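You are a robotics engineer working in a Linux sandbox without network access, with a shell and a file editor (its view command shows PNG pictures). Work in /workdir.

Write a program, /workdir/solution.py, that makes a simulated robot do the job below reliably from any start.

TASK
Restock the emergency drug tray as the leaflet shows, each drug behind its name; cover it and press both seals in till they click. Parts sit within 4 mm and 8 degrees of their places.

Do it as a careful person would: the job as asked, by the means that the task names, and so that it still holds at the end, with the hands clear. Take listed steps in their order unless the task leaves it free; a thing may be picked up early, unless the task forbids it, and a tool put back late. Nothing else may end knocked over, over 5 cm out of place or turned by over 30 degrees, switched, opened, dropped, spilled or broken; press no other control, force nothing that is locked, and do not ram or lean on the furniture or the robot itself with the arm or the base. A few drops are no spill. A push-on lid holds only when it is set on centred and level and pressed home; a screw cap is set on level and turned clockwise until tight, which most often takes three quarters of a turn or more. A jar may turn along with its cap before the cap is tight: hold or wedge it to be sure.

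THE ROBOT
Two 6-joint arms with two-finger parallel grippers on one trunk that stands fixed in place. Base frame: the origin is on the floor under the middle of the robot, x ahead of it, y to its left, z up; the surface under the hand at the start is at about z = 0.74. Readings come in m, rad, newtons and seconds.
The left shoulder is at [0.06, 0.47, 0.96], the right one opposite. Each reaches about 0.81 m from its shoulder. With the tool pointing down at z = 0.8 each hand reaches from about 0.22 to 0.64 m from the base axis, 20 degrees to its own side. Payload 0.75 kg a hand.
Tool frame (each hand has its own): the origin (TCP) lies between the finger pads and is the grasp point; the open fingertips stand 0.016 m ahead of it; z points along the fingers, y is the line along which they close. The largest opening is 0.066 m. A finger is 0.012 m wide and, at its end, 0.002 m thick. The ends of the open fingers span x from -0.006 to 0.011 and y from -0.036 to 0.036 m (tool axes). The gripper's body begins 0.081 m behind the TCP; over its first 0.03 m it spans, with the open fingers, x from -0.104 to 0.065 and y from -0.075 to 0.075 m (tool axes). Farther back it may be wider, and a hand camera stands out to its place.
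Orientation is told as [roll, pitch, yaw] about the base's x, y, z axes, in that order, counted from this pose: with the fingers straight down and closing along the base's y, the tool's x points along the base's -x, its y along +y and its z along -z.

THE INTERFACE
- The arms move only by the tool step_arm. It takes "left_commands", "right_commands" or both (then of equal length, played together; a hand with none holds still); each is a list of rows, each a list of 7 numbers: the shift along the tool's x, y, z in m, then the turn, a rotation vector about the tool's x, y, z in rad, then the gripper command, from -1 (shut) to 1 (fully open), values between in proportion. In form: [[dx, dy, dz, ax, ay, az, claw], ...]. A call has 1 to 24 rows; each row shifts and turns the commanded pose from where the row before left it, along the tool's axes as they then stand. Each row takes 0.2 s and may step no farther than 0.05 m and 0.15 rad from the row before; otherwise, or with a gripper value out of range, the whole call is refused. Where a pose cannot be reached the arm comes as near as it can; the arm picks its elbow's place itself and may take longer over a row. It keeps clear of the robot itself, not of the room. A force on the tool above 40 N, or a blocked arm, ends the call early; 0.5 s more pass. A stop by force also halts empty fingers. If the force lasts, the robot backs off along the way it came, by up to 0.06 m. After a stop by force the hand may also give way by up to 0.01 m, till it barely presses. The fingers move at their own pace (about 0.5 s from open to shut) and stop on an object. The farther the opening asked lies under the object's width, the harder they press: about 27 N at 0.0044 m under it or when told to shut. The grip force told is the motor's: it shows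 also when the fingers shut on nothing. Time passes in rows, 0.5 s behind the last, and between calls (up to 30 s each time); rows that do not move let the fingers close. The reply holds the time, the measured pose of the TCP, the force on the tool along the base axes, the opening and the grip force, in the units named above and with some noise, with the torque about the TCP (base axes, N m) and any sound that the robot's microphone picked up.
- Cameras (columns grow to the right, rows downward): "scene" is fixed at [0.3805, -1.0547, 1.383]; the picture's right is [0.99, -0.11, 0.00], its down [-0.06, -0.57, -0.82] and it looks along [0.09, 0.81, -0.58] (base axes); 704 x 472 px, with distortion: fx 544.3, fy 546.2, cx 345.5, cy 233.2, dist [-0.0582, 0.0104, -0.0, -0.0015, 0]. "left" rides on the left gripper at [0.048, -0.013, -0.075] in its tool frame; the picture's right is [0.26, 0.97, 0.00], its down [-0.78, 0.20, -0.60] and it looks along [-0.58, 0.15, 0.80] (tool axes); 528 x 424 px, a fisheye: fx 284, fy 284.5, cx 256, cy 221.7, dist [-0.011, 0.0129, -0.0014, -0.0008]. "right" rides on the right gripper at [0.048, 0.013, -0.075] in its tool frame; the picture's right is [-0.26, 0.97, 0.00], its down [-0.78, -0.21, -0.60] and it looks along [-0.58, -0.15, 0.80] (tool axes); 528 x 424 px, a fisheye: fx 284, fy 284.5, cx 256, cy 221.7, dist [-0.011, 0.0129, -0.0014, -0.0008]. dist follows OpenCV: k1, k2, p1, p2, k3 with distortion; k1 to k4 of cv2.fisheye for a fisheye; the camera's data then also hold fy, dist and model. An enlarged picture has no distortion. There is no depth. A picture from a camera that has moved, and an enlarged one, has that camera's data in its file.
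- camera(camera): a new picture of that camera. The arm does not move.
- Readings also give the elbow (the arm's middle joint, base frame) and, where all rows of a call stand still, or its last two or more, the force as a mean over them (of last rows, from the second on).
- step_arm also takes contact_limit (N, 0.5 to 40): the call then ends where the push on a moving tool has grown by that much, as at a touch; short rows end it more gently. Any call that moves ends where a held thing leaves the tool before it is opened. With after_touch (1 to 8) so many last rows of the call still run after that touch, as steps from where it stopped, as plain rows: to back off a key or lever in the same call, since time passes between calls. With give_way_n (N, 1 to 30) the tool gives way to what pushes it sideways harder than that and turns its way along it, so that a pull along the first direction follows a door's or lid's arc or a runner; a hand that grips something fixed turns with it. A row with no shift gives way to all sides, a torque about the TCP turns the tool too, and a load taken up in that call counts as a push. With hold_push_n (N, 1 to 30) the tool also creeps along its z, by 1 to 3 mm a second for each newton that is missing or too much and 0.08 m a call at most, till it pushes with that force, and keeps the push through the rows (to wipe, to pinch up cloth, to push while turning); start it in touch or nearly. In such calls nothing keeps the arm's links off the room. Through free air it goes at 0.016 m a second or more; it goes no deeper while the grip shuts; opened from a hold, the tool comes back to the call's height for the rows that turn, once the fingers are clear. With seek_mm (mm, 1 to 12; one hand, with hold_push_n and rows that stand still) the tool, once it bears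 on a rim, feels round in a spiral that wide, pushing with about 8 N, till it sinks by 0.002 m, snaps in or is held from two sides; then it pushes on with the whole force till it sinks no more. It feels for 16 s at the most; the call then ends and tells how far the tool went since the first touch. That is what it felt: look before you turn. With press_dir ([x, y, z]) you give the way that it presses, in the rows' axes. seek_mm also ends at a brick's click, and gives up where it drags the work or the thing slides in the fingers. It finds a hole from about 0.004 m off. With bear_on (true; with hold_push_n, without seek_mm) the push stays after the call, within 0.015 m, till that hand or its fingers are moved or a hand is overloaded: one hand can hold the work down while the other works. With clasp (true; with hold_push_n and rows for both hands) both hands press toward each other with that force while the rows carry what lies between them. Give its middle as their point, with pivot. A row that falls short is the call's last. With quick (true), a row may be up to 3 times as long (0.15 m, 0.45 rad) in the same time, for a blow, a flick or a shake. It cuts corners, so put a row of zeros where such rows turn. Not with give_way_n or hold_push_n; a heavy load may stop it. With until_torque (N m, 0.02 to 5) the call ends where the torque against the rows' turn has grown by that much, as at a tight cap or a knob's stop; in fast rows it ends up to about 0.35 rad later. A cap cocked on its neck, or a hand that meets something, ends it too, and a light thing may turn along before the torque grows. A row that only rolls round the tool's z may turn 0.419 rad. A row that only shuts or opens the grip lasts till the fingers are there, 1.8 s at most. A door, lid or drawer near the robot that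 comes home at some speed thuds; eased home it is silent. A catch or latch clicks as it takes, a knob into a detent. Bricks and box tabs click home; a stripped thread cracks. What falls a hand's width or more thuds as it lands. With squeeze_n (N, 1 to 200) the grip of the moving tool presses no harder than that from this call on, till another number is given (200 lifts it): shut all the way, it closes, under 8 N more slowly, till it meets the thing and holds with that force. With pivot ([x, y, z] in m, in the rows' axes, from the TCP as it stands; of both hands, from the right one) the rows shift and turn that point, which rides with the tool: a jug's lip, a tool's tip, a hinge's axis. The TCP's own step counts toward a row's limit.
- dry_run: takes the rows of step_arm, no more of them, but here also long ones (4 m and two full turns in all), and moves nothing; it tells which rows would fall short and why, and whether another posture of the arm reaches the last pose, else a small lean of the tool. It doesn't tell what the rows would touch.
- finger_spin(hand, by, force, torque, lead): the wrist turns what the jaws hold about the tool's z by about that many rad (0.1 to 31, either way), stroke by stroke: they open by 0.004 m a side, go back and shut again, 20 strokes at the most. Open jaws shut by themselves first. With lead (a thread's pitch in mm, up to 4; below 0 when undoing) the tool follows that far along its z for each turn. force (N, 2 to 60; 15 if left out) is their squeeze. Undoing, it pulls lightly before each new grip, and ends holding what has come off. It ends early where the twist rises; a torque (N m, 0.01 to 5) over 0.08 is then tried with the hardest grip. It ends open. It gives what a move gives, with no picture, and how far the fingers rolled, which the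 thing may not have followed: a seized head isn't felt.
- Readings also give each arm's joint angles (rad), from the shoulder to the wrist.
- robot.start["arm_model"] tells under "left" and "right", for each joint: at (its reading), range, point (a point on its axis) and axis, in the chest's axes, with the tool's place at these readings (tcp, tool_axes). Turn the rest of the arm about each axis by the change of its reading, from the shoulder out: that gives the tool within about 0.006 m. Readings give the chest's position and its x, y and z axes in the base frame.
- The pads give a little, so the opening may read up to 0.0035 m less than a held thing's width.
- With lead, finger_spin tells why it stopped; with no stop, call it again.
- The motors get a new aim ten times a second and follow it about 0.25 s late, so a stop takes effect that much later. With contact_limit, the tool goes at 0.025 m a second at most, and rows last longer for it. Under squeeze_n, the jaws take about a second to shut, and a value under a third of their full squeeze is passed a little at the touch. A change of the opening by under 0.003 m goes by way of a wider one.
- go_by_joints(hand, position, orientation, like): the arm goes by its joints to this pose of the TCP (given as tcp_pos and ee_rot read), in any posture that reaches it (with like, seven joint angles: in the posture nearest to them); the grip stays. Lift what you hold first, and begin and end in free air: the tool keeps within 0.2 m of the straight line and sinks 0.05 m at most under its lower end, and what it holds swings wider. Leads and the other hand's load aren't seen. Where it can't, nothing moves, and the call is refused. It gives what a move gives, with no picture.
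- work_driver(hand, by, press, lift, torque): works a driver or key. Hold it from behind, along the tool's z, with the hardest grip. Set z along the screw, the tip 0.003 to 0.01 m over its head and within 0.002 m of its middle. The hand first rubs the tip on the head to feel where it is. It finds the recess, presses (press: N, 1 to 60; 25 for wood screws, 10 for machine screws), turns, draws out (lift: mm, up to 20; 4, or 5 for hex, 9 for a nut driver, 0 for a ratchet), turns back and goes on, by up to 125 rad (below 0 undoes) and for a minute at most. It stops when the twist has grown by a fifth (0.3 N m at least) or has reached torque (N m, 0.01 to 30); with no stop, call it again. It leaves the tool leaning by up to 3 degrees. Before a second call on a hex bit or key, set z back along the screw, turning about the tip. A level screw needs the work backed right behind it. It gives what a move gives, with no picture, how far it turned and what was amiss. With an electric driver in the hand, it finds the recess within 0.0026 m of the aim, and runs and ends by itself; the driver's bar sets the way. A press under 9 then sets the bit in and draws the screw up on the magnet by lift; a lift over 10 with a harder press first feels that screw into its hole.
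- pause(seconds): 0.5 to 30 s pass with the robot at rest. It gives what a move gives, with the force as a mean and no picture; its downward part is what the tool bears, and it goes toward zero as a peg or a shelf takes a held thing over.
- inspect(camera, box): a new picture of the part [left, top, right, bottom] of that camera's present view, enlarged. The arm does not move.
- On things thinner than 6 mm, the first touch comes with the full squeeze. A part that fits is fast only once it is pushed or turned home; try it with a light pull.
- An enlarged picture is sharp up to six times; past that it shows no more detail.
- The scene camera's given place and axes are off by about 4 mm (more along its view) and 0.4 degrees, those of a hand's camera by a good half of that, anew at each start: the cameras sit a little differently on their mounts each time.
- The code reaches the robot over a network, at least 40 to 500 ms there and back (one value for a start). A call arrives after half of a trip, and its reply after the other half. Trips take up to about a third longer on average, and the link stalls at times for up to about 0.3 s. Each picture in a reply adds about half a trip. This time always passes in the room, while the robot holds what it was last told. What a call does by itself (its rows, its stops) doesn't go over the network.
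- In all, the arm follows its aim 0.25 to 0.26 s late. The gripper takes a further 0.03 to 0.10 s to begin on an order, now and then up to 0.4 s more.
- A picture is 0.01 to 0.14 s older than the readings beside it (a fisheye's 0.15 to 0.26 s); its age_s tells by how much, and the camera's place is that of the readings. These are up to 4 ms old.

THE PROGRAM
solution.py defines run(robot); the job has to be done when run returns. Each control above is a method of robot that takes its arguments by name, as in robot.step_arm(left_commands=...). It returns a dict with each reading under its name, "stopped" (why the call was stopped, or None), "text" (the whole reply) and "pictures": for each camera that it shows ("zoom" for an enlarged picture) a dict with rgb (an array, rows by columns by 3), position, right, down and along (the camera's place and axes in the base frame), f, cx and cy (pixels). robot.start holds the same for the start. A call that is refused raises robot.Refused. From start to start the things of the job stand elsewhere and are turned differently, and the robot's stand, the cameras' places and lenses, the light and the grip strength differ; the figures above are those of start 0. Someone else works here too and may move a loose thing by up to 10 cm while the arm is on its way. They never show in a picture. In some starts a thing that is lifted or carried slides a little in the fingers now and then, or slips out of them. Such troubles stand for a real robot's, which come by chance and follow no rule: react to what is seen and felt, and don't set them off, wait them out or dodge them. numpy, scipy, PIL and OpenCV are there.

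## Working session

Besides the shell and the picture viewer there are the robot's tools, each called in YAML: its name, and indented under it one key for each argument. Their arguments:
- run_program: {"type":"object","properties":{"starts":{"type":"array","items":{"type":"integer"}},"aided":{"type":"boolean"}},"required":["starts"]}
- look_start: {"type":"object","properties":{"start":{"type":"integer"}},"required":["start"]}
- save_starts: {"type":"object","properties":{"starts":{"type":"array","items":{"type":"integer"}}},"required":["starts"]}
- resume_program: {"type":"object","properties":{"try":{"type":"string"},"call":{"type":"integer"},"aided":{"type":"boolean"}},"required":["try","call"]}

Start 0 reads:
t: 0.0
left_tcp_pos: [0.331, 0.1237, 1.0111]
left_ee_rot: [0.017, 0.014, -0.004]
left_contact_force: [0.5, 0.4, 0.5]
left_wrist_torque: [0.02, 0.04, 0.01]
left_opening: 0.066
left_finger_force: 0.0
left_joint angles: [0.908, 0.297, 0.0, 1.335, 0.0, 1.532, 0.902]
left_elbow: [0.145, 0.3572, 1.2275]
right_tcp_pos: [0.3565, -0.2167, 1.06]
right_ee_rot: [-0.011, 0.014, 0.007]
right_contact_force: [-0.1, 0.4, 0.0]
right_wrist_torque: [-0.02, 0.02, 0.0]
right_opening: 0.0661
right_finger_force: 0.0
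right_joint angles: [0.707, 0.115, 0.0, 1.428, 0.002, 1.618, 0.7]
right_elbow: [0.1329, -0.4065, 1.2514]
chest position: [-0.0001, 0.0002, 0.9599]
chest axes: [[1.0, 0.0, 0.0], [0.0, 1.0, 0.0], [0.0, 0.0, 1.0]]
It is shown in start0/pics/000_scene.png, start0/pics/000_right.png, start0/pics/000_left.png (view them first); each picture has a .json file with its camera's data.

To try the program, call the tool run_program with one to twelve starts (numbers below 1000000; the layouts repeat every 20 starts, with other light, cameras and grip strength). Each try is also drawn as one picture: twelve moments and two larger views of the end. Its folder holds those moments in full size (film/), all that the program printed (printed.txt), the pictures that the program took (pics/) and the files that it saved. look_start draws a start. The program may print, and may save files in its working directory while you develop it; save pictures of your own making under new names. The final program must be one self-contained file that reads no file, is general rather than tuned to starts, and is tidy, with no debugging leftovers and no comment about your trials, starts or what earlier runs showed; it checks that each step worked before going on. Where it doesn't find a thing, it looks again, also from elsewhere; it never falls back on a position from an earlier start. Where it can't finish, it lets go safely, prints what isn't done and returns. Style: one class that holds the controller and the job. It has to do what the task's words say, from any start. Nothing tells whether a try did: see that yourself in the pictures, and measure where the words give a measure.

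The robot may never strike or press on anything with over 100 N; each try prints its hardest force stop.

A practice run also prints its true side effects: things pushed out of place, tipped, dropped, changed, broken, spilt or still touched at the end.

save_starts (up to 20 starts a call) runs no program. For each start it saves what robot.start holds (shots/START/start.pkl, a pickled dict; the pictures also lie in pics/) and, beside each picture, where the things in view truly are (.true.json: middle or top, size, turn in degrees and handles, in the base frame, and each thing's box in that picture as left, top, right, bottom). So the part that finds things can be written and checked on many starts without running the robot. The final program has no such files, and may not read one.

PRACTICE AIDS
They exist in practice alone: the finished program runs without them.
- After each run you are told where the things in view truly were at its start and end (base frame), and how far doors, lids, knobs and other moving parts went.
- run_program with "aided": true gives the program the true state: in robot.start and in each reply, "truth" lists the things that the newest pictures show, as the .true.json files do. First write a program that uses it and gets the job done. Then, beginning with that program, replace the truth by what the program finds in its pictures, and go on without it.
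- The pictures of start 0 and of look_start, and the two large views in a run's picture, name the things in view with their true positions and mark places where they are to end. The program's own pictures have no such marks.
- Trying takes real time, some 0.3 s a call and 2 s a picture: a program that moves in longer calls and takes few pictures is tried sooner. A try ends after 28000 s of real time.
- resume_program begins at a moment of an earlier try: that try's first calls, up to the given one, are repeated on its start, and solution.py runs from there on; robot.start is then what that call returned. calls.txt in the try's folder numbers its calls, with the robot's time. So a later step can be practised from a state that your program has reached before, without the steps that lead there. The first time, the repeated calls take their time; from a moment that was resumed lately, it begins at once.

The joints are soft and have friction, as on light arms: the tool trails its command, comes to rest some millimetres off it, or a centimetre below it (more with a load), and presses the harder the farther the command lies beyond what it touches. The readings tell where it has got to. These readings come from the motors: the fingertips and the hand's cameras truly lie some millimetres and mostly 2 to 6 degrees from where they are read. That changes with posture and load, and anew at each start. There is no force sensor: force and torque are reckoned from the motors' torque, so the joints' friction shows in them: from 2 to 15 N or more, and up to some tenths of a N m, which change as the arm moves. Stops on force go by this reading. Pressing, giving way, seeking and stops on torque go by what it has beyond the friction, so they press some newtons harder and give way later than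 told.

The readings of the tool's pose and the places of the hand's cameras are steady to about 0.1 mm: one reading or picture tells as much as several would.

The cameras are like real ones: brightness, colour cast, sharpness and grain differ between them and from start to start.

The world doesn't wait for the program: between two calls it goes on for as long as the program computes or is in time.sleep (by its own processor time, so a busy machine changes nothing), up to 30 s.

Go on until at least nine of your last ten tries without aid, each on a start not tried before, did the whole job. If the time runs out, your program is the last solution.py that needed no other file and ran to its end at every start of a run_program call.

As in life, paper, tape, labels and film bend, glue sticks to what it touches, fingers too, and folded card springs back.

```bash
cd /workdir; ls -laR . | head -50; cat start0/pics/*.json; nproc; free -g; python3 -c "import cv2, scipy, numpy, PIL; print(cv2.__version__, scipy.__version__, numpy.__version__, PIL.__version__)"; python3 --version
```

```text
.:
total 16
drwxr-xr-x  4 agent agent 4096 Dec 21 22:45 .
drwxr-xr-x 22 root  root  4096 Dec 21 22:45 ..
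drwxr-xr-x  2 agent agent 4096 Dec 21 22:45 pics
drwxr-xr-x  3 agent agent 4096 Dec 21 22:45 start0

./pics:
total 8
drwxr-xr-x 2 agent agent 4096 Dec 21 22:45 .
drwxr-xr-x 4 agent agent 4096 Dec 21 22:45 ..

./start0:
total 12
drwxr-xr-x 3 agent agent 4096 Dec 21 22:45 .
drwxr-xr-x 4 agent agent 4096 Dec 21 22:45 ..
drwxr-xr-x 2 agent agent 4096 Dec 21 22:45 pics

./start0/pics:
total 1076
drwxr-xr-x 2 agent agent   4096 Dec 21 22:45 .
drwxr-xr-x 3 agent agent   4096 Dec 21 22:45 ..
-rw-r--r-- 1 agent agent    275 Jan  1  1970 000_left.json
-rw-r--r-- 1 agent agent 291730 Jan  1  1970 000_left.png
-rw-r--r-- 1 agent agent    277 Jan  1  1970 000_right.json
-rw-r--r-- 1 agent agent 326036 Jan  1  1970 000_right.png
-rw-r--r-- 1 agent agent    273 Jan  1  1970 000_scene.json
-rw-r--r-- 1 agent agent 456260 Jan  1  1970 000_scene.png
{"position": [0.2838, 0.1108, 1.0861], "right": [-0.2525, 0.9674, 0.0213], "down": [0.7844, 0.1917, 0.5898], "along": [0.5665, 0.1656, -0.8073], "f": 284.0, "cx": 256.0, "cy": 221.7, "fy": 284.5, "dist": [-0.011, 0.0129, -0.0014, -0.0008], "model": "fisheye", "age_s": 0.177}{"position": [0.3092, -0.2038, 1.1357], "right": [0.2492, 0.9684, -0.0131], "down": [0.7855, -0.1942, 0.5875], "along": [0.5664, -0.1567, -0.809], "f": 284.0, "cx": 256.0, "cy": 221.7, "fy": 284.5, "dist": [-0.011, 0.0129, -0.0014, -0.0008], "model": "fisheye", "age_s": 0.185}{"position": [0.3805, -1.0547, 1.383], "right": [0.9944, -0.1059, 0.0], "down": [-0.0609, -0.572, -0.818], "along": [0.0867, 0.8134, -0.5753], "f": 544.3, "cx": 345.5, "cy": 233.2, "fy": 546.2, "dist": [-0.0582, 0.0104, -0.0, -0.0015, 0], "model": "radial", "age_s": 0.111}2
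               total        used        free      shared  buff/cache   available
Mem:               3           0           3           0           0           3
Swap:              0           0           0
4.12.0 1.16.1 2.3.5 12.3.0
Python 3.13.15
```

View /workdir/start0/pics/000_scene.png

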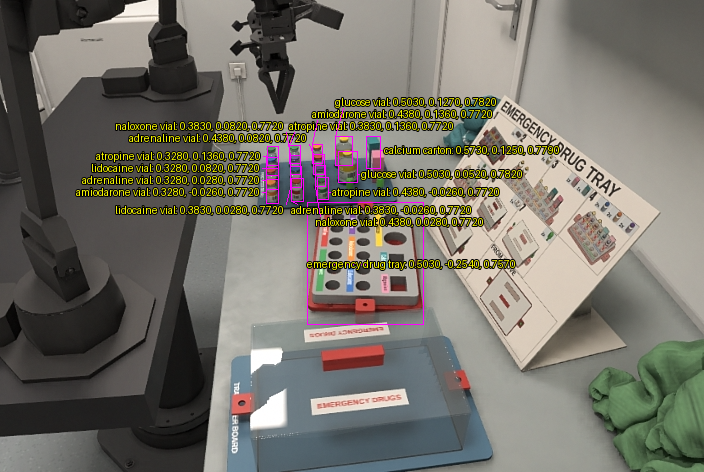

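View /workdir/start0/pics/000_right.png

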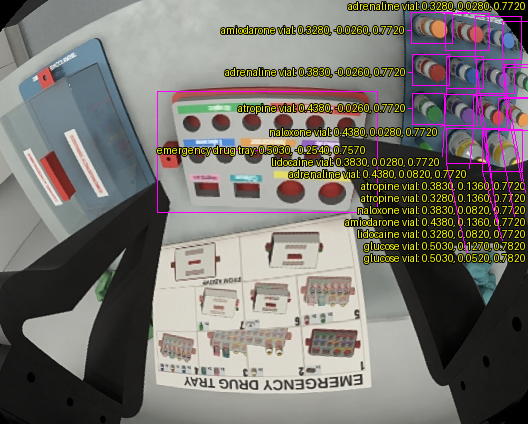

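View /workdir/start0/pics/000_left.png

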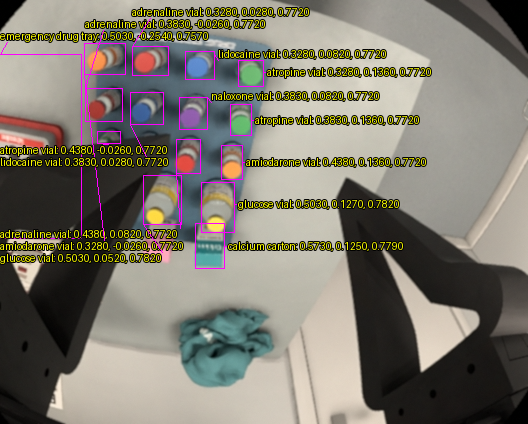

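save_starts:
  starts: [0,1,2,3,4,5,6,7,8,9,10,11,12,13,14,15,16,17,18,19]

```text
shots/0: start.pkl, pics/000_scene.true.json, pics/000_right.true.json, pics/000_left.true.json
shots/1: start.pkl, pics/000_scene.true.json, pics/000_right.true.json, pics/000_left.true.json
shots/2: start.pkl, pics/000_scene.true.json, pics/000_right.true.json, pics/000_left.true.json
shots/3: start.pkl, pics/000_scene.true.json, pics/000_right.true.json, pics/000_left.true.json
shots/4: start.pkl, pics/000_scene.true.json, pics/000_right.true.json, pics/000_left.true.json
shots/5: start.pkl, pics/000_scene.true.json, pics/000_right.true.json, pics/000_left.true.json
shots/6: start.pkl, pics/000_scene.true.json, pics/000_right.true.json, pics/000_left.true.json
shots/7: start.pkl, pics/000_scene.true.json, pics/000_right.true.json, pics/000_left.true.json
shots/8: start.pkl, pics/000_scene.true.json, pics/000_right.true.json, pics/000_left.true.json
shots/9: start.pkl, pics/000_scene.true.json, pics/000_right.true.json, pics/000_left.true.json
shots/10: start.pkl, pics/000_scene.true.json, pics/000_right.true.json, pics/000_left.true.json
shots/11: start.pkl, pics/000_scene.true.json, pics/000_right.true.json, pics/000_left.true.json
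shots/12: start.pkl, pics/000_scene.true.json, pics/000_right.true.json, pics/000_left.true.json
shots/13: start.pkl, pics/000_scene.true.json, pics/000_right.true.json, pics/000_left.true.json
shots/14: start.pkl, pics/000_scene.true.json, pics/000_right.true.json, pics/000_left.true.json
shots/15: start.pkl, pics/000_scene.true.json, pics/000_right.true.json, pics/000_left.true.json
shots/16: start.pkl, pics/000_scene.true.json, pics/000_right.true.json, pics/000_left.true.json
shots/17: start.pkl, pics/000_scene.true.json, pics/000_right.true.json, pics/000_left.true.json
shots/18: start.pkl, pics/000_scene.true.json, pics/000_right.true.json, pics/000_left.true.json
shots/19: start.pkl, pics/000_scene.true.json, pics/000_right.true.json, pics/000_left.true.json
```

```bash
cd /workdir; ls -R shots/0; cat shots/0/pics/000_scene.true.json; echo; python3 -c "
import pickle
s=pickle.load(open('shots/0/start.pkl','rb'))
for k,v in s.items():
    if k=='pictures':
        for c,p in v.items():
            print(c,{a:(b.shape if a=='rgb' else b) for a,b in p.items()})
    else: print(k,repr(v))
"
```

```text
shots/0:
pics
start.pkl

shots/0/pics:
000_left.json
000_left.png
000_left.true.json
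000_right.json
000_right.png
000_right.true.json
000_scene.json
000_scene.png
000_scene.true.json
{"time_s": 0.0, "things": [{"name": "emergency drug tray", "centre": [0.503, -0.254, 0.757], "size": [0.332, 0.196, 0.034], "yaw": -98.0, "tilt": 0, "foot_top_z": [0.74, 0.774], "box": [307, 202, 423, 324]}, {"name": "adrenaline vial", "centre": [0.383, -0.026, 0.772], "size": [0.024, 0.024, 0.052], "yaw": -115.0, "tilt": 0, "foot_top_z": [0.746, 0.798], "box": [291, 178, 303, 201]}, {"name": "adrenaline vial", "centre": [0.328, 0.028, 0.772], "size": [0.024, 0.024, 0.052], "yaw": -78.0, "tilt": 0, "foot_top_z": [0.746, 0.798], "box": [266, 168, 278, 189]}, {"name": "adrenaline vial", "centre": [0.438, 0.082, 0.772], "size": [0.024, 0.024, 0.052], "yaw": -91.0, "tilt": 0, "foot_top_z": [0.746, 0.798], "box": [313, 154, 324, 174]}, {"name": "atropine vial", "centre": [0.383, 0.136, 0.772], "size": [0.024, 0.024, 0.052], "yaw": -104.0, "tilt": 0, "foot_top_z": [0.746, 0.798], "box": [289, 145, 300, 163]}, {"name": "atropine vial", "centre": [0.438, -0.026, 0.772], "size": [0.024, 0.024, 0.052], "yaw": -67.0, "tilt": 0, "foot_top_z": [0.746, 0.798], "box": [317, 177, 328, 199]}, {"name": "atropine vial", "centre": [0.328, 0.136, 0.772], "size": [0.024, 0.024, 0.052], "yaw": -80.0, "tilt": 0, "foot_top_z": [0.746, 0.798], "box": [267, 146, 278, 165]}, {"name": "naloxone vial", "centre": [0.383, 0.082, 0.772], "size": [0.024, 0.024, 0.052], "yaw": -93.0, "tilt": 0, "foot_top_z": [0.746, 0.798], "box": [290, 155, 300, 174]}, {"name": "naloxone vial", "centre": [0.438, 0.028, 0.772], "size": [0.024, 0.024, 0.052], "yaw": -106.0, "tilt": 0, "foot_top_z": [0.746, 0.798], "box": [315, 165, 325, 186]}, {"name": "amiodarone vial", "centre": [0.328, -0.026, 0.772], "size": [0.024, 0.024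, 0.052], "yaw": -69.0, "tilt": 0, "foot_top_z": [0.746, 0.798], "box": [266, 179, 278, 203]}, {"name": "amiodarone vial", "centre": [0.438, 0.136, 0.772], "size": [0.024, 0.024, 0.052], "yaw": -82.0, "tilt": 0, "foot_top_z": [0.746, 0.798], "box": [312, 144, 322, 163]}, {"name": "lidocaine vial", "centre": [0.328, 0.082, 0.772], "size": [0.024, 0.024, 0.052], "yaw": -95.0, "tilt": 0, "foot_top_z": [0.746, 0.798], "box": [266, 157, 278, 175]}, {"name": "lidocaine vial", "centre": [0.383, 0.028, 0.772], "size": [0.024, 0.024, 0.052], "yaw": -108.0, "tilt": 0, "foot_top_z": [0.746, 0.798], "box": [290, 166, 301, 187]}, {"name": "glucose vial", "centre": [0.503, 0.127, 0.782], "size": [0.042, 0.042, 0.073], "yaw": -98.0, "tilt": 0, "foot_top_z": [0.746, 0.819], "box": [335, 136, 352, 165]}, {"name": "calcium carton", "centre": [0.573, 0.125, 0.779], "size": [0.038, 0.026, 0.066], "yaw": -85.0, "tilt": 0, "foot_top_z": [0.746, 0.812], "box": [366, 136, 380, 168]}, {"name": "glucose vial", "centre": [0.503, 0.052, 0.782], "size": [0.042, 0.042, 0.073], "yaw": -78.0, "tilt": 0, "foot_top_z": [0.746, 0.819], "box": [338, 151, 357, 182]}]}
stopped None
text 't: 0.0\nleft_tcp_pos: [0.331, 0.1237, 1.0111]\nleft_ee_rot: [0.017, 0.014, -0.004]\nleft_contact_force: [0.5, 0.4, 0.5]\nleft_wrist_torque: [0.02, 0.04, 0.01]\nleft_opening: 0.066\nleft_finger_force: 0.0\nleft_joint angles: [0.908, 0.297, 0.0, 1.335, 0.0, 1.532, 0.902]\nleft_elbow: [0.145, 0.3572, 1.2275]\nright_tcp_pos: [0.3565, -0.2167, 1.06]\nright_ee_rot: [-0.011, 0.014, 0.007]\nright_contact_force: [-0.1, 0.4, 0.0]\nright_wrist_torque: [-0.02, 0.02, 0.0]\nright_opening: 0.0661\nright_finger_force: 0.0\nright_joint angles: [0.707, 0.115, 0.0, 1.428, 0.002, 1.618, 0.7]\nright_elbow: [0.1329, -0.4065, 1.2514]\nchest position: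 [-0.0001, 0.0002, 0.9599]\nchest axes: [[1.0, 0.0, 0.0], [0.0, 1.0, 0.0], [0.0, 0.0, 1.0]]'
t 0.0
left_tcp_pos [0.331, 0.1237, 1.0111]
left_ee_rot [0.017, 0.014, -0.004]
left_contact_force [0.5, 0.4, 0.5]
left_wrist_torque [0.02, 0.04, 0.01]
left_opening 0.066
left_finger_force 0.0
left_joint angles [0.908, 0.297, 0.0, 1.335, 0.0, 1.532, 0.902]
left_elbow [0.145, 0.3572, 1.2275]
right_tcp_pos [0.3565, -0.2167, 1.06]
right_ee_rot [-0.011, 0.014, 0.007]
right_contact_force [-0.1, 0.4, 0.0]
right_wrist_torque [-0.02, 0.02, 0.0]
right_opening 0.0661
right_finger_force 0.0
right_joint angles [0.707, 0.115, 0.0, 1.428, 0.002, 1.618, 0.7]
right_elbow [0.1329, -0.4065, 1.2514]
chest position [-0.0001, 0.0002, 0.9599]
chest axes [[1.0, 0.0, 0.0], [0.0, 1.0, 0.0], [0.0, 0.0, 1.0]]
scene {'position': array([ 0.3805, -1.0547,  1.383 ]), 'right': array([ 0.9944, -0.1059,  0.    ]), 'down': array([-0.0609, -0.572 , -0.818 ]), 'along': array([ 0.0867,  0.8134, -0.5753]), 'f': 544.3, 'cx': 345.5, 'cy': 233.2, 'fy': 546.2, 'dist': array([-0.0582,  0.0104, -0.    , -0.0015,  0.    ]), 'model': 'radial', 'age_s': 0.111, 'rgb': (472, 704, 3)}
right {'position': array([ 0.3092, -0.2038,  1.1357]), 'right': array([ 0.2492,  0.9684, -0.0131]), 'down': array([ 0.7855, -0.1942,  0.5875]), 'along': array([ 0.5664, -0.1567, -0.809 ]), 'f': 284.0, 'cx': 256.0, 'cy': 221.7, 'fy': 284.5, 'dist': array([-0.011 ,  0.0129, -0.0014, -0.0008]), 'model': 'fisheye', 'age_s': 0.185, 'rgb': (424, 528, 3)}
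left {'position': array([0.2838, 0.1108, 1.0861]), 'right': array([-0.2525,  0.9674,  0.0213]), 'down': array([0.7844, 0.1917, 0.5898]), 'along': array([ 0.5665,  0.1656, -0.8073]), 'f': 284.0, 'cx': 256.0, 'cy': 221.7, 'fy': 284.5, 'dist': array([-0.011 ,  0.0129, -0.0014, -0.0008]), 'model': 'fisheye', 'age_s': 0.177, 'rgb': (424, 528, 3)}
arm_model {'left': {'at': [0.90705, 0.2974, 0.0, 1.335, 0.00035, 1.53257, 0.90234], 'range': [[-3.05433, 3.05433], [-1.81514, 1.22173], [0.0, 0.0], [0.03491, 3.10669], [-3.05433, 3.05433], [-1.8326, 2.19911], [-3.05433, 3.05433]], 'point': [[0.06, 0.47, -0.048], [0.06, 0.47, 0.0], [0.06, 0.47, 0.0], [0.1492, 0.3559, 0.2694], [0.2722, 0.1987, 0.2571], [0.3337, 0.1201, 0.2509], [0.3322, 0.122, 0.1462]], 'axis': [[0.0, 0.0, -1.0], [0.7877, 0.6161, 0.0], [0.0, 0.0, 0.0], [0.7877, 0.6161, 0.0], [-0.6149, 0.7862, 0.0616], [0.7877, 0.6161, -0.0003], [0.0146, -0.0182, 0.9997]], 'slides': [False, False, False, False, False, False, False], 'tcp': [0.3309, 0.1237, 0.0512], 'tool_axes': [[-0.9999, 0.0038, 0.0139], [0.0041, 0.9998, 0.0181], [-0.0138, 0.0182, -0.9997]]}, 'right': {'at': [0.70633, 0.11502, 0.0, 1.42716, 0.00227, 1.61757, 0.69918], 'range': [[-3.05433, 3.05433], [-1.81514, 1.22173], [0.0, 0.0], [0.03491, 3.10669], [-3.05433, 3.05433], [-1.8326, 2.19911], [-3.05433, 3.05433]], 'point': [[0.06, -0.47, -0.0481], [0.06, -0.47, 0.0], [0.06, -0.47, 0.0], [0.1312, -0.4093, 0.2912], [0.2833, -0.2795, 0.2969], [0.3593, -0.2146, 0.2997], [0.3577, -0.2157, 0.195]], 'axis': [[0.0, 0.0, 1.0], [-0.649, 0.7608, 0.0], [0.0, 0.0, 0.0], [-0.649, 0.7608, 0.0], [0.7605, 0.6487, 0.0285], [-0.6491, 0.7607, 0.0022], [-0.0154, -0.0102, -0.9998]], 'slides': [False, False, False, False, False, False, False], 'tcp': [0.3564, -0.2167, 0.1], 'tool_axes': [[-0.9999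, -0.0063, 0.0146], [-0.0064, 0.9999, -0.0101], [-0.0146, -0.0102, -0.9998]]}}
```

```bash
cd /workdir; mkdir -p w; python3 -c "
import cv2,numpy as np
for g in range(0,20,4):
    ims=[cv2.imread(f'shots/{i}/pics/000_scene.png') for i in range(g,g+4)]
    print([i.shape for i in ims])
    ims=[cv2.resize(i,(704,472)) for i in ims]
    cv2.imwrite(f'w/scenes{g}.png',np.vstack([np.hstack(ims[:2]),np.hstack(ims[2:])]))
"
```

```text
[(472, 704, 3), (472, 704, 3), (472, 704, 3), (472, 704, 3)]
[(472, 704, 3), (472, 704, 3), (472, 704, 3), (472, 704, 3)]
[(472, 704, 3), (472, 704, 3), (472, 704, 3), (472, 704, 3)]
[(472, 704, 3), (472, 704, 3), (472, 704, 3), (472, 704, 3)]
[(472, 704, 3), (472, 704, 3), (472, 704, 3), (472, 704, 3)]
```

View /workdir/w/scenes0.png

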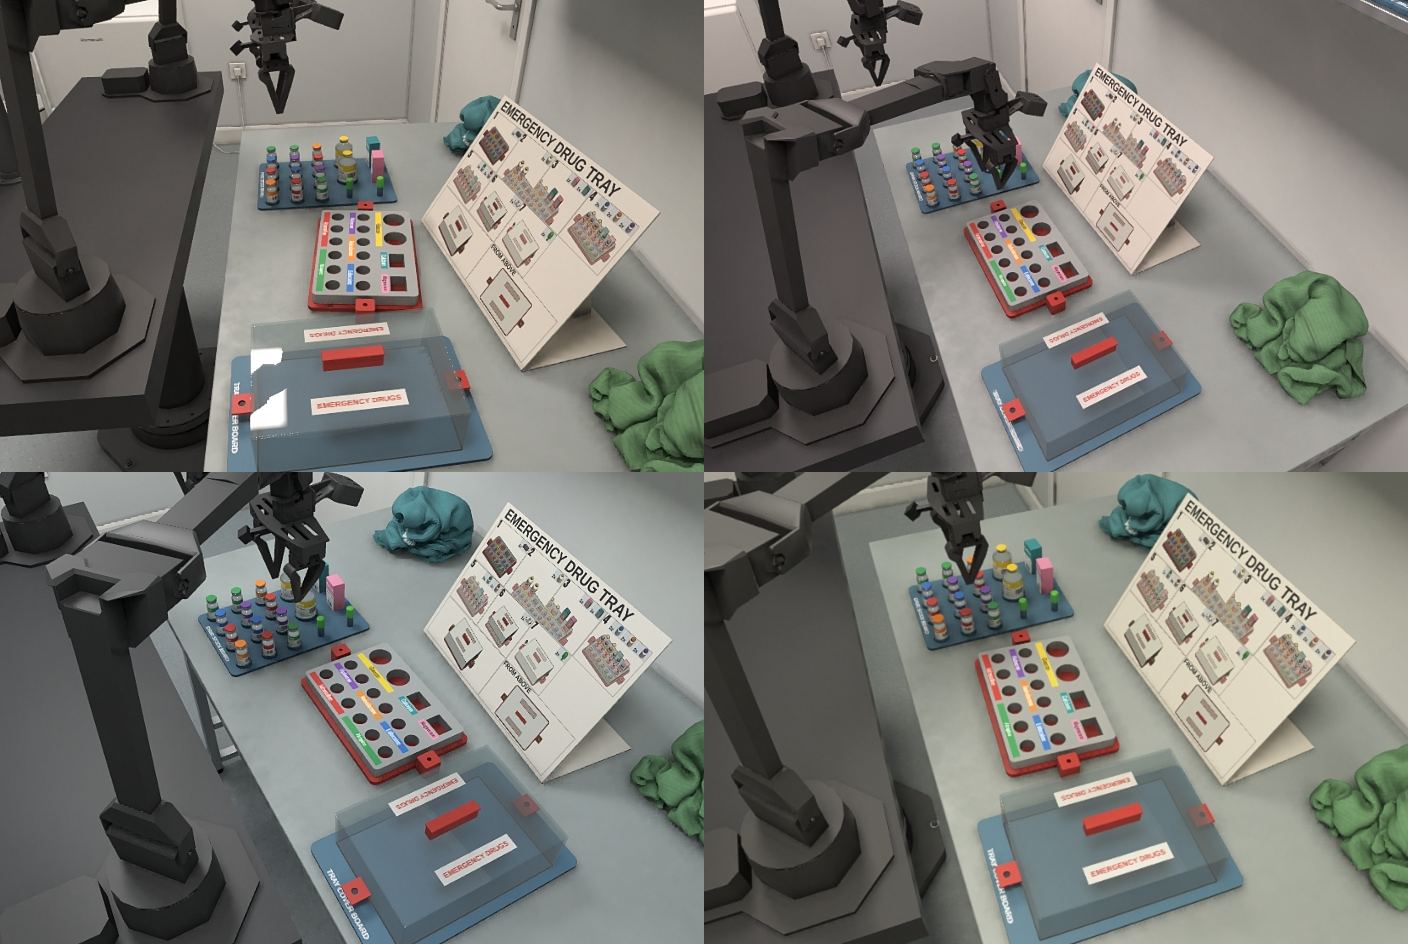

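View /workdir/w/scenes4.png

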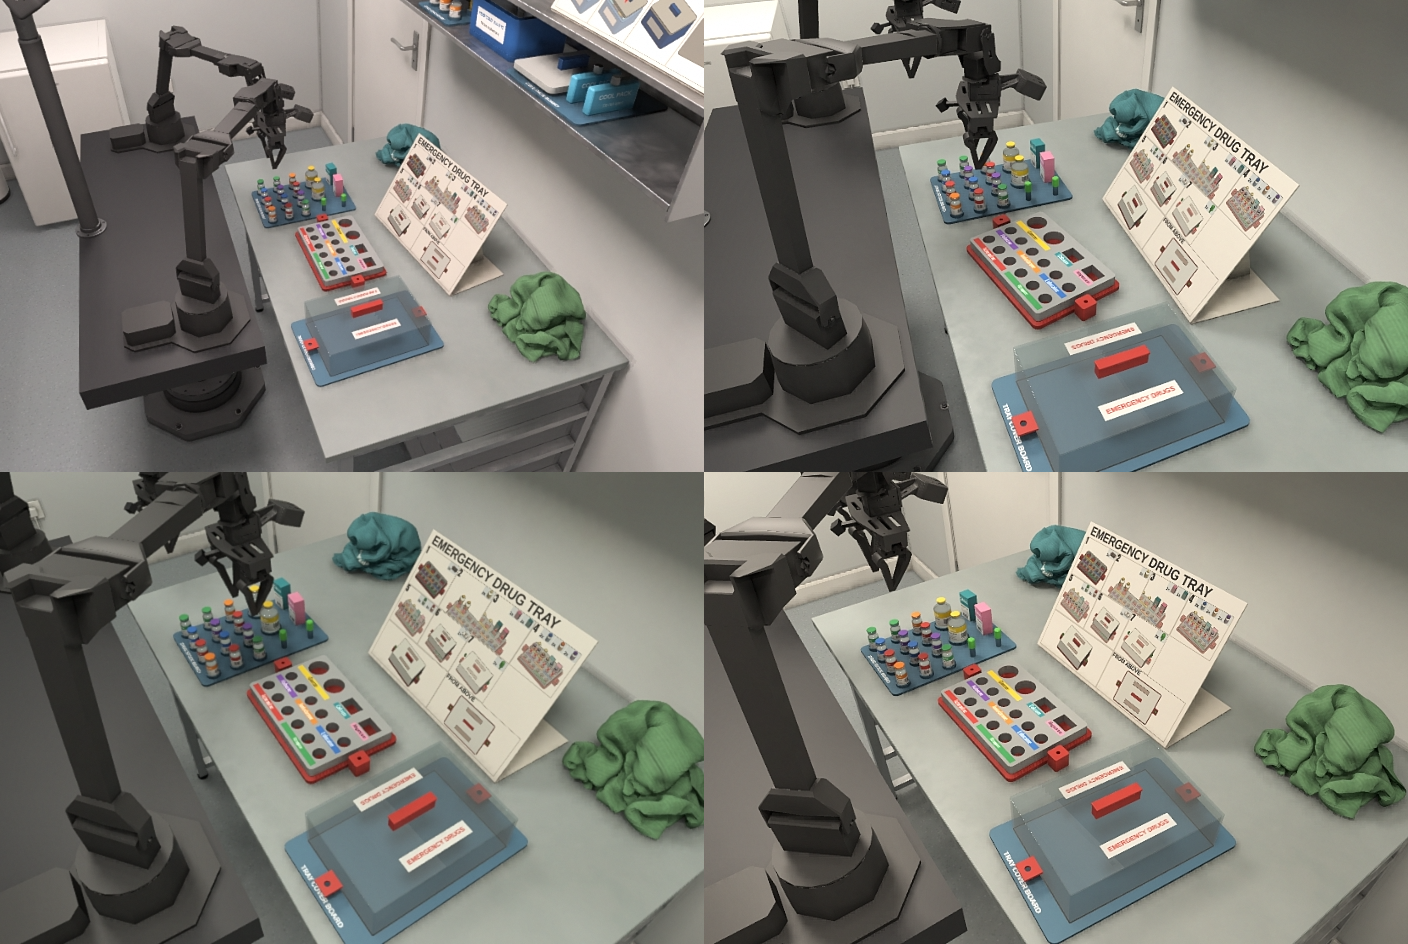

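```bash
cd /workdir; python3 -c "
import json,pickle,numpy as np
for i in range(20):
    s=pickle.load(open(f'shots/{i}/start.pkl','rb'))
    T={}
    for c in ['scene','left','right']:
        for t in json.load(open(f'shots/{i}/pics/000_{c}.true.json'))['things']:
            T[(t['name'],tuple(t['centre']))]=t
    print('---',i,'cam',s['pictures']['scene']['position'],s['pictures']['scene']['f'],'L',s['left_tcp_pos'],'R',s['right_tcp_pos'],'chest',s['chest position'], len(T))
    v=np.array([t['centre'] for t in T.values() if 'vial' in t['name'] and 'glucose' not in t['name']])
    print('   small',len(v),v.min(0),v.max(0))
    for t in T.values():
        if 'vial' not in t['name'] or 'glucose' in t['name']: print('   ',t['name'],t['centre'],t['size'],t['yaw'],t['foot_top_z'],{k:v for k,v in t.items() if k not in ('name','centre','size','yaw','tilt','foot_top_z','box')})
"
```

```text
--- 0 cam [ 0.3805 -1.0547  1.383 ] 544.3 L [0.331, 0.1237, 1.0111] R [0.3565, -0.2167, 1.06] chest [-0.0001, 0.0002, 0.9599] 16
   small 12 [ 0.328 -0.026  0.772] [0.438 0.136 0.772]
    emergency drug tray [0.503, -0.254, 0.757] [0.332, 0.196, 0.034] -98.0 [0.74, 0.774] {}
    glucose vial [0.503, 0.127, 0.782] [0.042, 0.042, 0.073] -98.0 [0.746, 0.819] {}
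    calcium carton [0.573, 0.125, 0.779] [0.038, 0.026, 0.066] -85.0 [0.746, 0.812] {}
    glucose vial [0.503, 0.052, 0.782] [0.042, 0.042, 0.073] -78.0 [0.746, 0.819] {}
--- 1 cam [ 0.2388 -0.9658  1.5693] 494.5 L [0.278, 0.0818, 1.0504] R [0.4246, -0.2545, 0.9826] chest [0.0, -0.0, 0.9601] 16
   small 12 [ 0.328 -0.026  0.772] [0.438 0.136 0.772]
    emergency drug tray [0.475, -0.274, 0.757] [0.332, 0.196, 0.034] -87.0 [0.74, 0.774] {}
    glucose vial [0.503, 0.127, 0.782] [0.042, 0.042, 0.073] -98.0 [0.746, 0.819] {}
    calcium carton [0.573, 0.125, 0.779] [0.038, 0.026, 0.066] -85.0 [0.746, 0.812] {}
    glucose vial [0.503, 0.052, 0.782] [0.042, 0.042, 0.073] -78.0 [0.746, 0.819] {}
--- 2 cam [ 0.0825 -0.8801  1.552 ] 603.7 L [0.3308, 0.1246, 1.0264] R [0.3596, -0.2127, 1.0452] chest [-0.0, 0.0001, 0.9601] 16
   small 12 [ 0.328 -0.026  0.772] [0.438 0.136 0.772]
    emergency drug tray [0.499, -0.261, 0.757] [0.332, 0.196, 0.034] -90.0 [0.74, 0.774] {}
    glucose vial [0.503, 0.127, 0.782] [0.042, 0.042, 0.073] -98.0 [0.746, 0.819] {}
    calcium carton [0.573, 0.125, 0.779] [0.038, 0.026, 0.066] -85.0 [0.746, 0.812] {}
    glucose vial [0.503, 0.052, 0.782] [0.042, 0.042, 0.073] -78.0 [0.746, 0.819] {}
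--- 3 cam [ 0.2274 -0.9149  1.5479] 590.3 L [0.2663, 0.1147, 1.0638] R [0.3518, -0.2245, 1.0526] chest [-0.0001, 0.0001, 0.96] 16
   small 12 [ 0.328 -0.026  0.772] [0.438 0.136 0.772]
    emergency drug tray [0.459, -0.256, 0.757] [0.332, 0.196, 0.034] -94.0 [0.74, 0.774] {}
    glucose vial [0.503, 0.127, 0.782] [0.042, 0.042, 0.073] -98.0 [0.746, 0.819] {}
    calcium carton [0.573, 0.125, 0.779] [0.038, 0.026, 0.066] -85.0 [0.746, 0.812] {}
    glucose vial [0.503, 0.052, 0.782] [0.042, 0.042, 0.073] -78.0 [0.746, 0.819] {}
--- 4 cam [ 0.0612 -1.5494  1.92  ] 606.1 L [0.3385, 0.1021, 1.0073] R [0.3157, -0.1588, 1.0663] chest [-0.0002, 0.0001, 0.9602] 16
   small 12 [ 0.328 -0.026  0.772] [0.438 0.136 0.772]
    emergency drug tray [0.479, -0.244, 0.757] [0.332, 0.196, 0.034] -88.0 [0.74, 0.774] {}
    glucose vial [0.503, 0.127, 0.782] [0.042, 0.042, 0.073] -98.0 [0.746, 0.819] {}
    calcium carton [0.573, 0.125, 0.779] [0.038, 0.026, 0.066] -85.0 [0.746, 0.812] {}
    glucose vial [0.503, 0.052, 0.782] [0.042, 0.042, 0.073] -78.0 [0.746, 0.819] {}
--- 5 cam [ 0.193  -1.0451  1.452 ] 538.7 L [0.2826, 0.0615, 1.0706] R [0.352, -0.224, 1.0048] chest [-0.0001, -0.0, 0.9599] 16
   small 12 [ 0.328 -0.026  0.772] [0.438 0.136 0.772]
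    emergency drug tray [0.447, -0.264, 0.757] [0.332, 0.196, 0.034] -76.0 [0.74, 0.774] {}
    glucose vial [0.503, 0.127, 0.782] [0.042, 0.042, 0.073] -98.0 [0.746, 0.819] {}
    calcium carton [0.573, 0.125, 0.779] [0.038, 0.026, 0.066] -85.0 [0.746, 0.812] {}
    glucose vial [0.503, 0.052, 0.782] [0.042, 0.042, 0.073] -78.0 [0.746, 0.819] {}
--- 6 cam [ 0.1227 -0.9182  1.5321] 544.2 L [0.3294, 0.1291, 0.9955] R [0.3636, -0.205, 1.0338] chest [-0.0, -0.0001, 0.9599] 16
   small 12 [ 0.328 -0.026  0.772] [0.438 0.136 0.772]
    emergency drug tray [0.46, -0.252, 0.757] [0.332, 0.196, 0.034] -90.0 [0.74, 0.774] {}
    glucose vial [0.503, 0.127, 0.782] [0.042, 0.042, 0.073] -98.0 [0.746, 0.819] {}
    calcium carton [0.573, 0.125, 0.779] [0.038, 0.026, 0.066] -85.0 [0.746, 0.812] {}
    glucose vial [0.503, 0.052, 0.782] [0.042, 0.042, 0.073] -78.0 [0.746, 0.819] {}
--- 7 cam [ 0.0763 -0.9547  1.4943] 547.6 L [0.3446, 0.0786, 1.031] R [0.3093, -0.1727, 1.0785] chest [-0.0, 0.0001, 0.9601] 16
   small 12 [ 0.328 -0.026  0.772] [0.438 0.136 0.772]
    emergency drug tray [0.464, -0.252, 0.757] [0.332, 0.196, 0.034] -88.0 [0.74, 0.774] {}
    glucose vial [0.503, 0.127, 0.782] [0.042, 0.042, 0.073] -98.0 [0.746, 0.819] {}
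    calcium carton [0.573, 0.125, 0.779] [0.038, 0.026, 0.066] -85.0 [0.746, 0.812] {}
    glucose vial [0.503, 0.052, 0.782] [0.042, 0.042, 0.073] -78.0 [0.746, 0.819] {}
--- 8 cam [ 0.1656 -0.9449  1.5327] 597.2 L [0.33, 0.1275, 1.0243] R [0.3443, -0.2373, 1.0622] chest [-0.0001, -0.0001, 0.9599] 16
   small 12 [ 0.328 -0.026  0.772] [0.438 0.136 0.772]
    emergency drug tray [0.452, -0.27, 0.757] [0.332, 0.196, 0.034] -92.0 [0.74, 0.774] {}
    glucose vial [0.503, 0.127, 0.782] [0.042, 0.042, 0.073] -98.0 [0.746, 0.819] {}
    calcium carton [0.573, 0.125, 0.779] [0.038, 0.026, 0.066] -85.0 [0.746, 0.812] {}
    glucose vial [0.503, 0.052, 0.782] [0.042, 0.042, 0.073] -78.0 [0.746, 0.819] {}
--- 9 cam [ 0.065  -0.9702  1.3868] 562.8 L [0.2821, 0.0665, 1.0711] R [0.3458, -0.2349, 1.0298] chest [-0.0, -0.0, 0.9599] 16
   small 12 [ 0.328 -0.026  0.772] [0.438 0.136 0.772]
    emergency drug tray [0.453, -0.245, 0.757] [0.332, 0.196, 0.034] -92.0 [0.74, 0.774] {}
    glucose vial [0.503, 0.127, 0.782] [0.042, 0.042, 0.073] -98.0 [0.746, 0.819] {}
    calcium carton [0.573, 0.125, 0.779] [0.038, 0.026, 0.066] -85.0 [0.746, 0.812] {}
    glucose vial [0.503, 0.052, 0.782] [0.042, 0.042, 0.073] -78.0 [0.746, 0.819] {}
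--- 10 cam [0.2831 0.901  1.5675] 606.1 L [0.3415, 0.0899, 1.0071] R [0.3701, -0.1931, 1.0269] chest [-0.0001, -0.0001, 0.9599] 16
   small 12 [ 0.328 -0.026  0.772] [0.438 0.136 0.772]
    emergency drug tray [0.487, -0.281, 0.757] [0.332, 0.196, 0.034] -88.0 [0.74, 0.774] {}
    glucose vial [0.503, 0.127, 0.782] [0.042, 0.042, 0.073] -98.0 [0.746, 0.819] {}
    calcium carton [0.573, 0.125, 0.779] [0.038, 0.026, 0.066] -85.0 [0.746, 0.812] {}
    glucose vial [0.503, 0.052, 0.782] [0.042, 0.042, 0.073] -78.0 [0.746, 0.819] {}
--- 11 cam [ 0.1948 -0.2625  1.8609] 542.5 L [0.3346, 0.1138, 1.0051] R [0.381, -0.2229, 0.9957] chest [0.0001, -0.0001, 0.9601] 16
   small 12 [ 0.328 -0.026  0.772] [0.438 0.136 0.772]
    emergency drug tray [0.502, -0.246, 0.757] [0.332, 0.196, 0.034] -89.0 [0.74, 0.774] {}
    glucose vial [0.503, 0.127, 0.782] [0.042, 0.042, 0.073] -98.0 [0.746, 0.819] {}
    calcium carton [0.573, 0.125, 0.779] [0.038, 0.026, 0.066] -85.0 [0.746, 0.812] {}
    glucose vial [0.503, 0.052, 0.782] [0.042, 0.042, 0.073] -78.0 [0.746, 0.819] {}
--- 12 cam [ 0.1761 -0.9433  1.5113] 542.0 L [0.393, 0.1374, 0.9597] R [0.3538, -0.2215, 1.0514] chest [-0.0002, -0.0002, 0.9599] 16
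   small 12 [ 0.328 -0.036  0.772] [0.44  0.128 0.772]
    emergency drug tray [0.472, -0.243, 0.757] [0.332, 0.196, 0.034] -90.0 [0.74, 0.774] {}
    glucose vial [0.503, 0.12, 0.782] [0.042, 0.042, 0.073] -97.0 [0.746, 0.819] {}
    calcium carton [0.573, 0.118, 0.779] [0.038, 0.026, 0.066] -84.0 [0.746, 0.812] {}
    glucose vial [0.504, 0.045, 0.782] [0.042, 0.042, 0.073] -77.0 [0.746, 0.819] {}
--- 13 cam [0.2669 0.4939 1.472 ] 517.6 L [0.3452, 0.0733, 1.0004] R [0.4085, -0.2727, 1.0021] chest [-0.0001, 0.0002, 0.96] 16
   small 12 [ 0.328 -0.026  0.772] [0.438 0.136 0.772]
    emergency drug tray [0.463, -0.279, 0.757] [0.332, 0.196, 0.034] -87.0 [0.74, 0.774] {}
    glucose vial [0.503, 0.127, 0.782] [0.042, 0.042, 0.073] -98.0 [0.746, 0.819] {}
    calcium carton [0.573, 0.125, 0.779] [0.038, 0.026, 0.066] -85.0 [0.746, 0.812] {}
    glucose vial [0.503, 0.052, 0.782] [0.042, 0.042, 0.073] -78.0 [0.746, 0.819] {}
--- 14 cam [0.3749 0.5799 1.4225] 552.5 L [0.3293, 0.1285, 0.9986] R [0.3225, -0.1437, 1.0078] chest [-0.0001, 0.0, 0.9599] 16
   small 12 [ 0.328 -0.026  0.772] [0.438 0.136 0.772]
    emergency drug tray [0.503, -0.275, 0.757] [0.332, 0.196, 0.034] -90.0 [0.74, 0.774] {}
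    glucose vial [0.503, 0.127, 0.782] [0.042, 0.042, 0.073] -98.0 [0.746, 0.819] {}
    calcium carton [0.573, 0.125, 0.779] [0.038, 0.026, 0.066] -85.0 [0.746, 0.812] {}
    glucose vial [0.503, 0.052, 0.782] [0.042, 0.042, 0.073] -78.0 [0.746, 0.819] {}
--- 15 cam [ 0.161  -1.0063  1.4153] 540.0 L [0.2767, 0.0837, 1.07] R [0.3165, -0.1573, 1.0488] chest [0.0001, -0.0001, 0.96] 16
   small 12 [ 0.328 -0.026  0.772] [0.438 0.136 0.772]
    emergency drug tray [0.442, -0.251, 0.757] [0.332, 0.196, 0.034] -90.0 [0.74, 0.774] {}
    glucose vial [0.503, 0.127, 0.782] [0.042, 0.042, 0.073] -98.0 [0.746, 0.819] {}
    calcium carton [0.573, 0.125, 0.779] [0.038, 0.026, 0.066] -85.0 [0.746, 0.812] {}
    glucose vial [0.503, 0.052, 0.782] [0.042, 0.042, 0.073] -78.0 [0.746, 0.819] {}
--- 16 cam [ 0.2679 -0.9928  1.4597] 487.3 L [0.2676, 0.1114, 1.0717] R [0.3126, -0.166, 1.083] chest [0.0003, 0.0001, 0.9599] 16
   small 12 [ 0.328 -0.026  0.772] [0.438 0.136 0.772]
    emergency drug tray [0.483, -0.24, 0.757] [0.332, 0.196, 0.034] -87.0 [0.74, 0.774] {}
    glucose vial [0.503, 0.127, 0.782] [0.042, 0.042, 0.073] -98.0 [0.746, 0.819] {}
    calcium carton [0.573, 0.125, 0.779] [0.038, 0.026, 0.066] -85.0 [0.746, 0.812] {}
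    glucose vial [0.503, 0.052, 0.782] [0.042, 0.042, 0.073] -78.0 [0.746, 0.819] {}
--- 17 cam [ 0.0956 -0.8916  1.5149] 522.2 L [0.3384, 0.1023, 0.998] R [0.2591, -0.1285, 1.0833] chest [0.0001, -0.0002, 0.9598] 16
   small 12 [ 0.328 -0.026  0.772] [0.438 0.136 0.772]
    emergency drug tray [0.502, -0.243, 0.757] [0.332, 0.196, 0.034] -95.0 [0.74, 0.774] {}
    glucose vial [0.503, 0.127, 0.782] [0.042, 0.042, 0.073] -98.0 [0.746, 0.819] {}
    calcium carton [0.573, 0.125, 0.779] [0.038, 0.026, 0.066] -85.0 [0.746, 0.812] {}
    glucose vial [0.503, 0.052, 0.782] [0.042, 0.042, 0.073] -78.0 [0.746, 0.819] {}
--- 18 cam [ 0.077  -0.8662  1.5442] 518.9 L [0.3918, 0.1423, 0.9593] R [0.318, -0.1539, 1.068] chest [-0.0001, 0.0002, 0.96] 16
   small 12 [ 0.328 -0.026  0.772] [0.438 0.136 0.772]
    emergency drug tray [0.48, -0.244, 0.757] [0.332, 0.196, 0.034] -91.0 [0.74, 0.774] {}
    glucose vial [0.503, 0.127, 0.782] [0.042, 0.042, 0.073] -98.0 [0.746, 0.819] {}
    calcium carton [0.573, 0.125, 0.779] [0.038, 0.026, 0.066] -85.0 [0.746, 0.812] {}
    glucose vial [0.503, 0.052, 0.782] [0.042, 0.042, 0.073] -78.0 [0.746, 0.819] {}
--- 19 cam [-0.0133 -0.9006  1.4871] 577.2 L [0.2831, 0.058, 1.0799] R [0.3585, -0.2138, 1.0143] chest [-0.0, -0.0, 0.96] 16
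   small 12 [ 0.328 -0.026  0.772] [0.438 0.136 0.772]
    emergency drug tray [0.467, -0.269, 0.757] [0.332, 0.196, 0.034] -89.0 [0.74, 0.774] {}
    glucose vial [0.503, 0.127, 0.782] [0.042, 0.042, 0.073] -98.0 [0.746, 0.819] {}
    calcium carton [0.573, 0.125, 0.779] [0.038, 0.026, 0.066] -85.0 [0.746, 0.812] {}
    glucose vial [0.503, 0.052, 0.782] [0.042, 0.042, 0.073] -78.0 [0.746, 0.819] {}
```

```bash
cd /workdir; cat > solution.py <<'EOF'
import numpy as np, cv2
def save(name, p):
    cv2.imwrite(name, cv2.cvtColor(np.asarray(p['rgb']), cv2.COLOR_RGB2BGR))
def run(robot):
    print(robot.start.keys())
    print([t['name'] for t in robot.start.get('truth', [])] if isinstance(robot.start.get('truth'), list) else robot.start.get('truth'))
    for n,(c,b) in enumerate([('right',[150,210,380,400]),('right',[150,300,270,390]),('right',[240,300,380,390]),('right',[150,220,270,320]),('right',[250,220,380,320]),('right',[150,80,390,220]),('scene',[420,90,670,370]),('scene',[250,120,410,220]),('scene',[300,195,430,325]),('scene',[220,300,500,470])]):
        r = robot.inspect(camera=c, box=b)
        print(r['text'])
        p = r['pictures']['zoom']
        print({k:(v.shape if k=='rgb' else v) for k,v in p.items()}, r['pictures'].keys())
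        save(f'z{n}.png', p)
EOF
```

```text
(no output)
```

run_program:
  starts: [0]
  aided: true

```text
start 0: the program ran to its end; ended at 2 s after 10 calls; force stops 0; side effects: none; picture: runs/002_start0/film.png
truly, at the start (base frame, m): emergency drug tray middle [0.503, -0.254, 0.757], turned -98.0 degrees; adrenaline vial middle [0.383, -0.026, 0.772], turned -115.0 degrees; adrenaline vial middle [0.328, 0.028, 0.772], turned -78.0 degrees; adrenaline vial middle [0.438, 0.082, 0.772], turned -91.0 degrees; atropine vial middle [0.383, 0.136, 0.772], turned -104.0 degrees; atropine vial middle [0.438, -0.026, 0.772], turned -67.0 degrees; atropine vial middle [0.328, 0.136, 0.772], turned -80.0 degrees; naloxone vial middle [0.383, 0.082, 0.772], turned -93.0 degrees; naloxone vial middle [0.438, 0.028, 0.772], turned -106.0 degrees; amiodarone vial middle [0.328, -0.026, 0.772], turned -69.0 degrees; amiodarone vial middle [0.438, 0.136, 0.772], turned -82.0 degrees; lidocaine vial middle [0.328, 0.082, 0.772], turned -95.0 degrees; lidocaine vial middle [0.383, 0.028, 0.772], turned -108.0 degrees; glucose vial middle [0.503, 0.127, 0.782], turned -98.0 degrees; calcium carton middle [0.573, 0.125, 0.779], turned -85.0 degrees; glucose vial middle [0.503, 0.052, 0.782], turned -78.0 degrees
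truly, at the end (base frame, m): emergency drug tray middle [0.503, -0.254, 0.757], turned -98.0 degrees; adrenaline vial middle [0.383, -0.026, 0.772], turned -115.0 degrees; adrenaline vial middle [0.328, 0.028, 0.772], turned -78.0 degrees; adrenaline vial middle [0.438, 0.082, 0.772], turned -91.0 degrees; atropine vial middle [0.383, 0.136, 0.772], turned -104.0 degrees; atropine vial middle [0.438, -0.026, 0.772], turned -67.0 degrees; atropine vial middle [0.328, 0.136, 0.772], turned -80.0 degrees; naloxone vial middle [0.383, 0.082, 0.772], turned -93.0 degrees; naloxone vial middle [0.438, 0.028, 0.772], turned -106.0 degrees; amiodarone vial middle [0.328, -0.026, 0.772], turned -69.0 degrees; amiodarone vial middle [0.438, 0.136, 0.772], turned -82.0 degrees; lidocaine vial middle [0.328, 0.082, 0.772], turned -95.0 degrees; lidocaine vial middle [0.383, 0.028, 0.772], turned -108.0 degrees; glucose vial middle [0.503, 0.127, 0.782], turned -98.0 degrees; calcium carton middle [0.573, 0.125, 0.779], turned -85.0 degrees; glucose vial middle [0.503, 0.052, 0.782], turned -78.0 degrees
: array([ 0.2492,  0.9684, -0.0124]), 'down': array([ 0.7852, -0.1945,  0.5879]), 'along': array([ 0.5669, -0.1562, -0.8088]), 'f': 875.6, 'cx': 56.0, 'cy': -179.8, 'age_s': 0.178, 'rgb': (528, 528, 3)} dict_keys(['zoom'])
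4.03 times; it has an f, cx and cy of its own
{'position': array([ 0.3093, -0.2037,  1.1357]), 'right': array([ 0.2492,  0.9684, -0.0124]), 'down': array([ 0.7852, -0.1945,  0.5879]), 'along': array([ 0.5669, -0.1562, -0.8088]), 'f': 1144.3, 'cx': 469.1, 'cy': 50.4, 'age_s': 0.175, 'rgb': (528, 528, 3)} dict_keys(['zoom'])
3.64 times; it has an f, cx and cy of its own
{'position': array([ 0.3093, -0.2037,  1.1357]), 'right': array([ 0.2492,  0.9684, -0.0124]), 'down': array([ 0.7852, -0.1945,  0.5879]), 'along': array([ 0.5669, -0.1562, -0.8088]), 'f': 1032.5, 'cx': 22.5, 'cy': 67.2, 'age_s': 0.172, 'rgb': (528, 528, 3)} dict_keys(['zoom'])
1.87 times; it has an f, cx and cy of its own
{'position': array([ 0.3093, -0.2037,  1.1357]), 'right': array([ 0.2492,  0.9684, -0.0124]), 'down': array([ 0.7852, -0.1945,  0.5879]), 'along': array([ 0.5669, -0.1562, -0.8088]), 'f': 529.8, 'cx': 228.5, 'cy': 423.4, 'age_s': 0.182, 'rgb': (528, 528, 3)} dict_keys(['zoom'])
1.65 times; it has an f, cx and cy of its own
{'position': array([ 0.3805, -1.0547,  1.383 ]), 'right': array([ 0.9944, -0.1059,  0.    ]), 'down': array([-0.0609, -0.572 , -0.818 ]), 'along': array([ 0.0867,  0.8134, -0.5753]), 'f': 900.2, 'cx': 85.0, 'cy': 242.1, 'age_s': 0.094, 'rgb': (474, 704, 3)} dict_keys(['zoom'])
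4.38 times; it has an f, cx and cy of its own
{'position': array([ 0.3805, -1.0547,  1.383 ]), 'right': array([ 0.9944, -0.1059,  0.    ]), 'down': array([-0.0609, -0.572 , -0.818 ]), 'along': array([ 0.0867,  0.8134, -0.5753]), 'f': 2386.3, 'cx': 419.7, 'cy': 513.7, 'age_s': 0.091, 'rgb': (474, 704, 3)} dict_keys(['zoom'])
3.64 times; it has an f, cx and cy of its own
{'position': array([ 0.3805, -1.0547,  1.383 ]), 'right': array([ 0.9944, -0.1059,  0.    ]), 'down': array([-0.0609, -0.572 , -0.818 ]), 'along': array([ 0.0867,  0.8134, -0.5753]), 'f': 1983.5, 'cx': 280.3, 'cy': 139.1, 'age_s': 0.098, 'rgb': (474, 704, 3)} dict_keys(['zoom'])
2.48 times; it has an f, cx and cy of its own
{'position': array([ 0.3805, -1.0547,  1.383 ]), 'right': array([ 0.9944, -0.1059,  0.    ]), 'down': array([-0.0609, -0.572 , -0.818 ]), 'along': array([ 0.0867,  0.8134, -0.5753]), 'f': 1348.1, 'cx': 314.4, 'cy': -142.8, 'age_s': 0.114, 'rgb': (474, 704, 3)} dict_keys(['zoom'])
```

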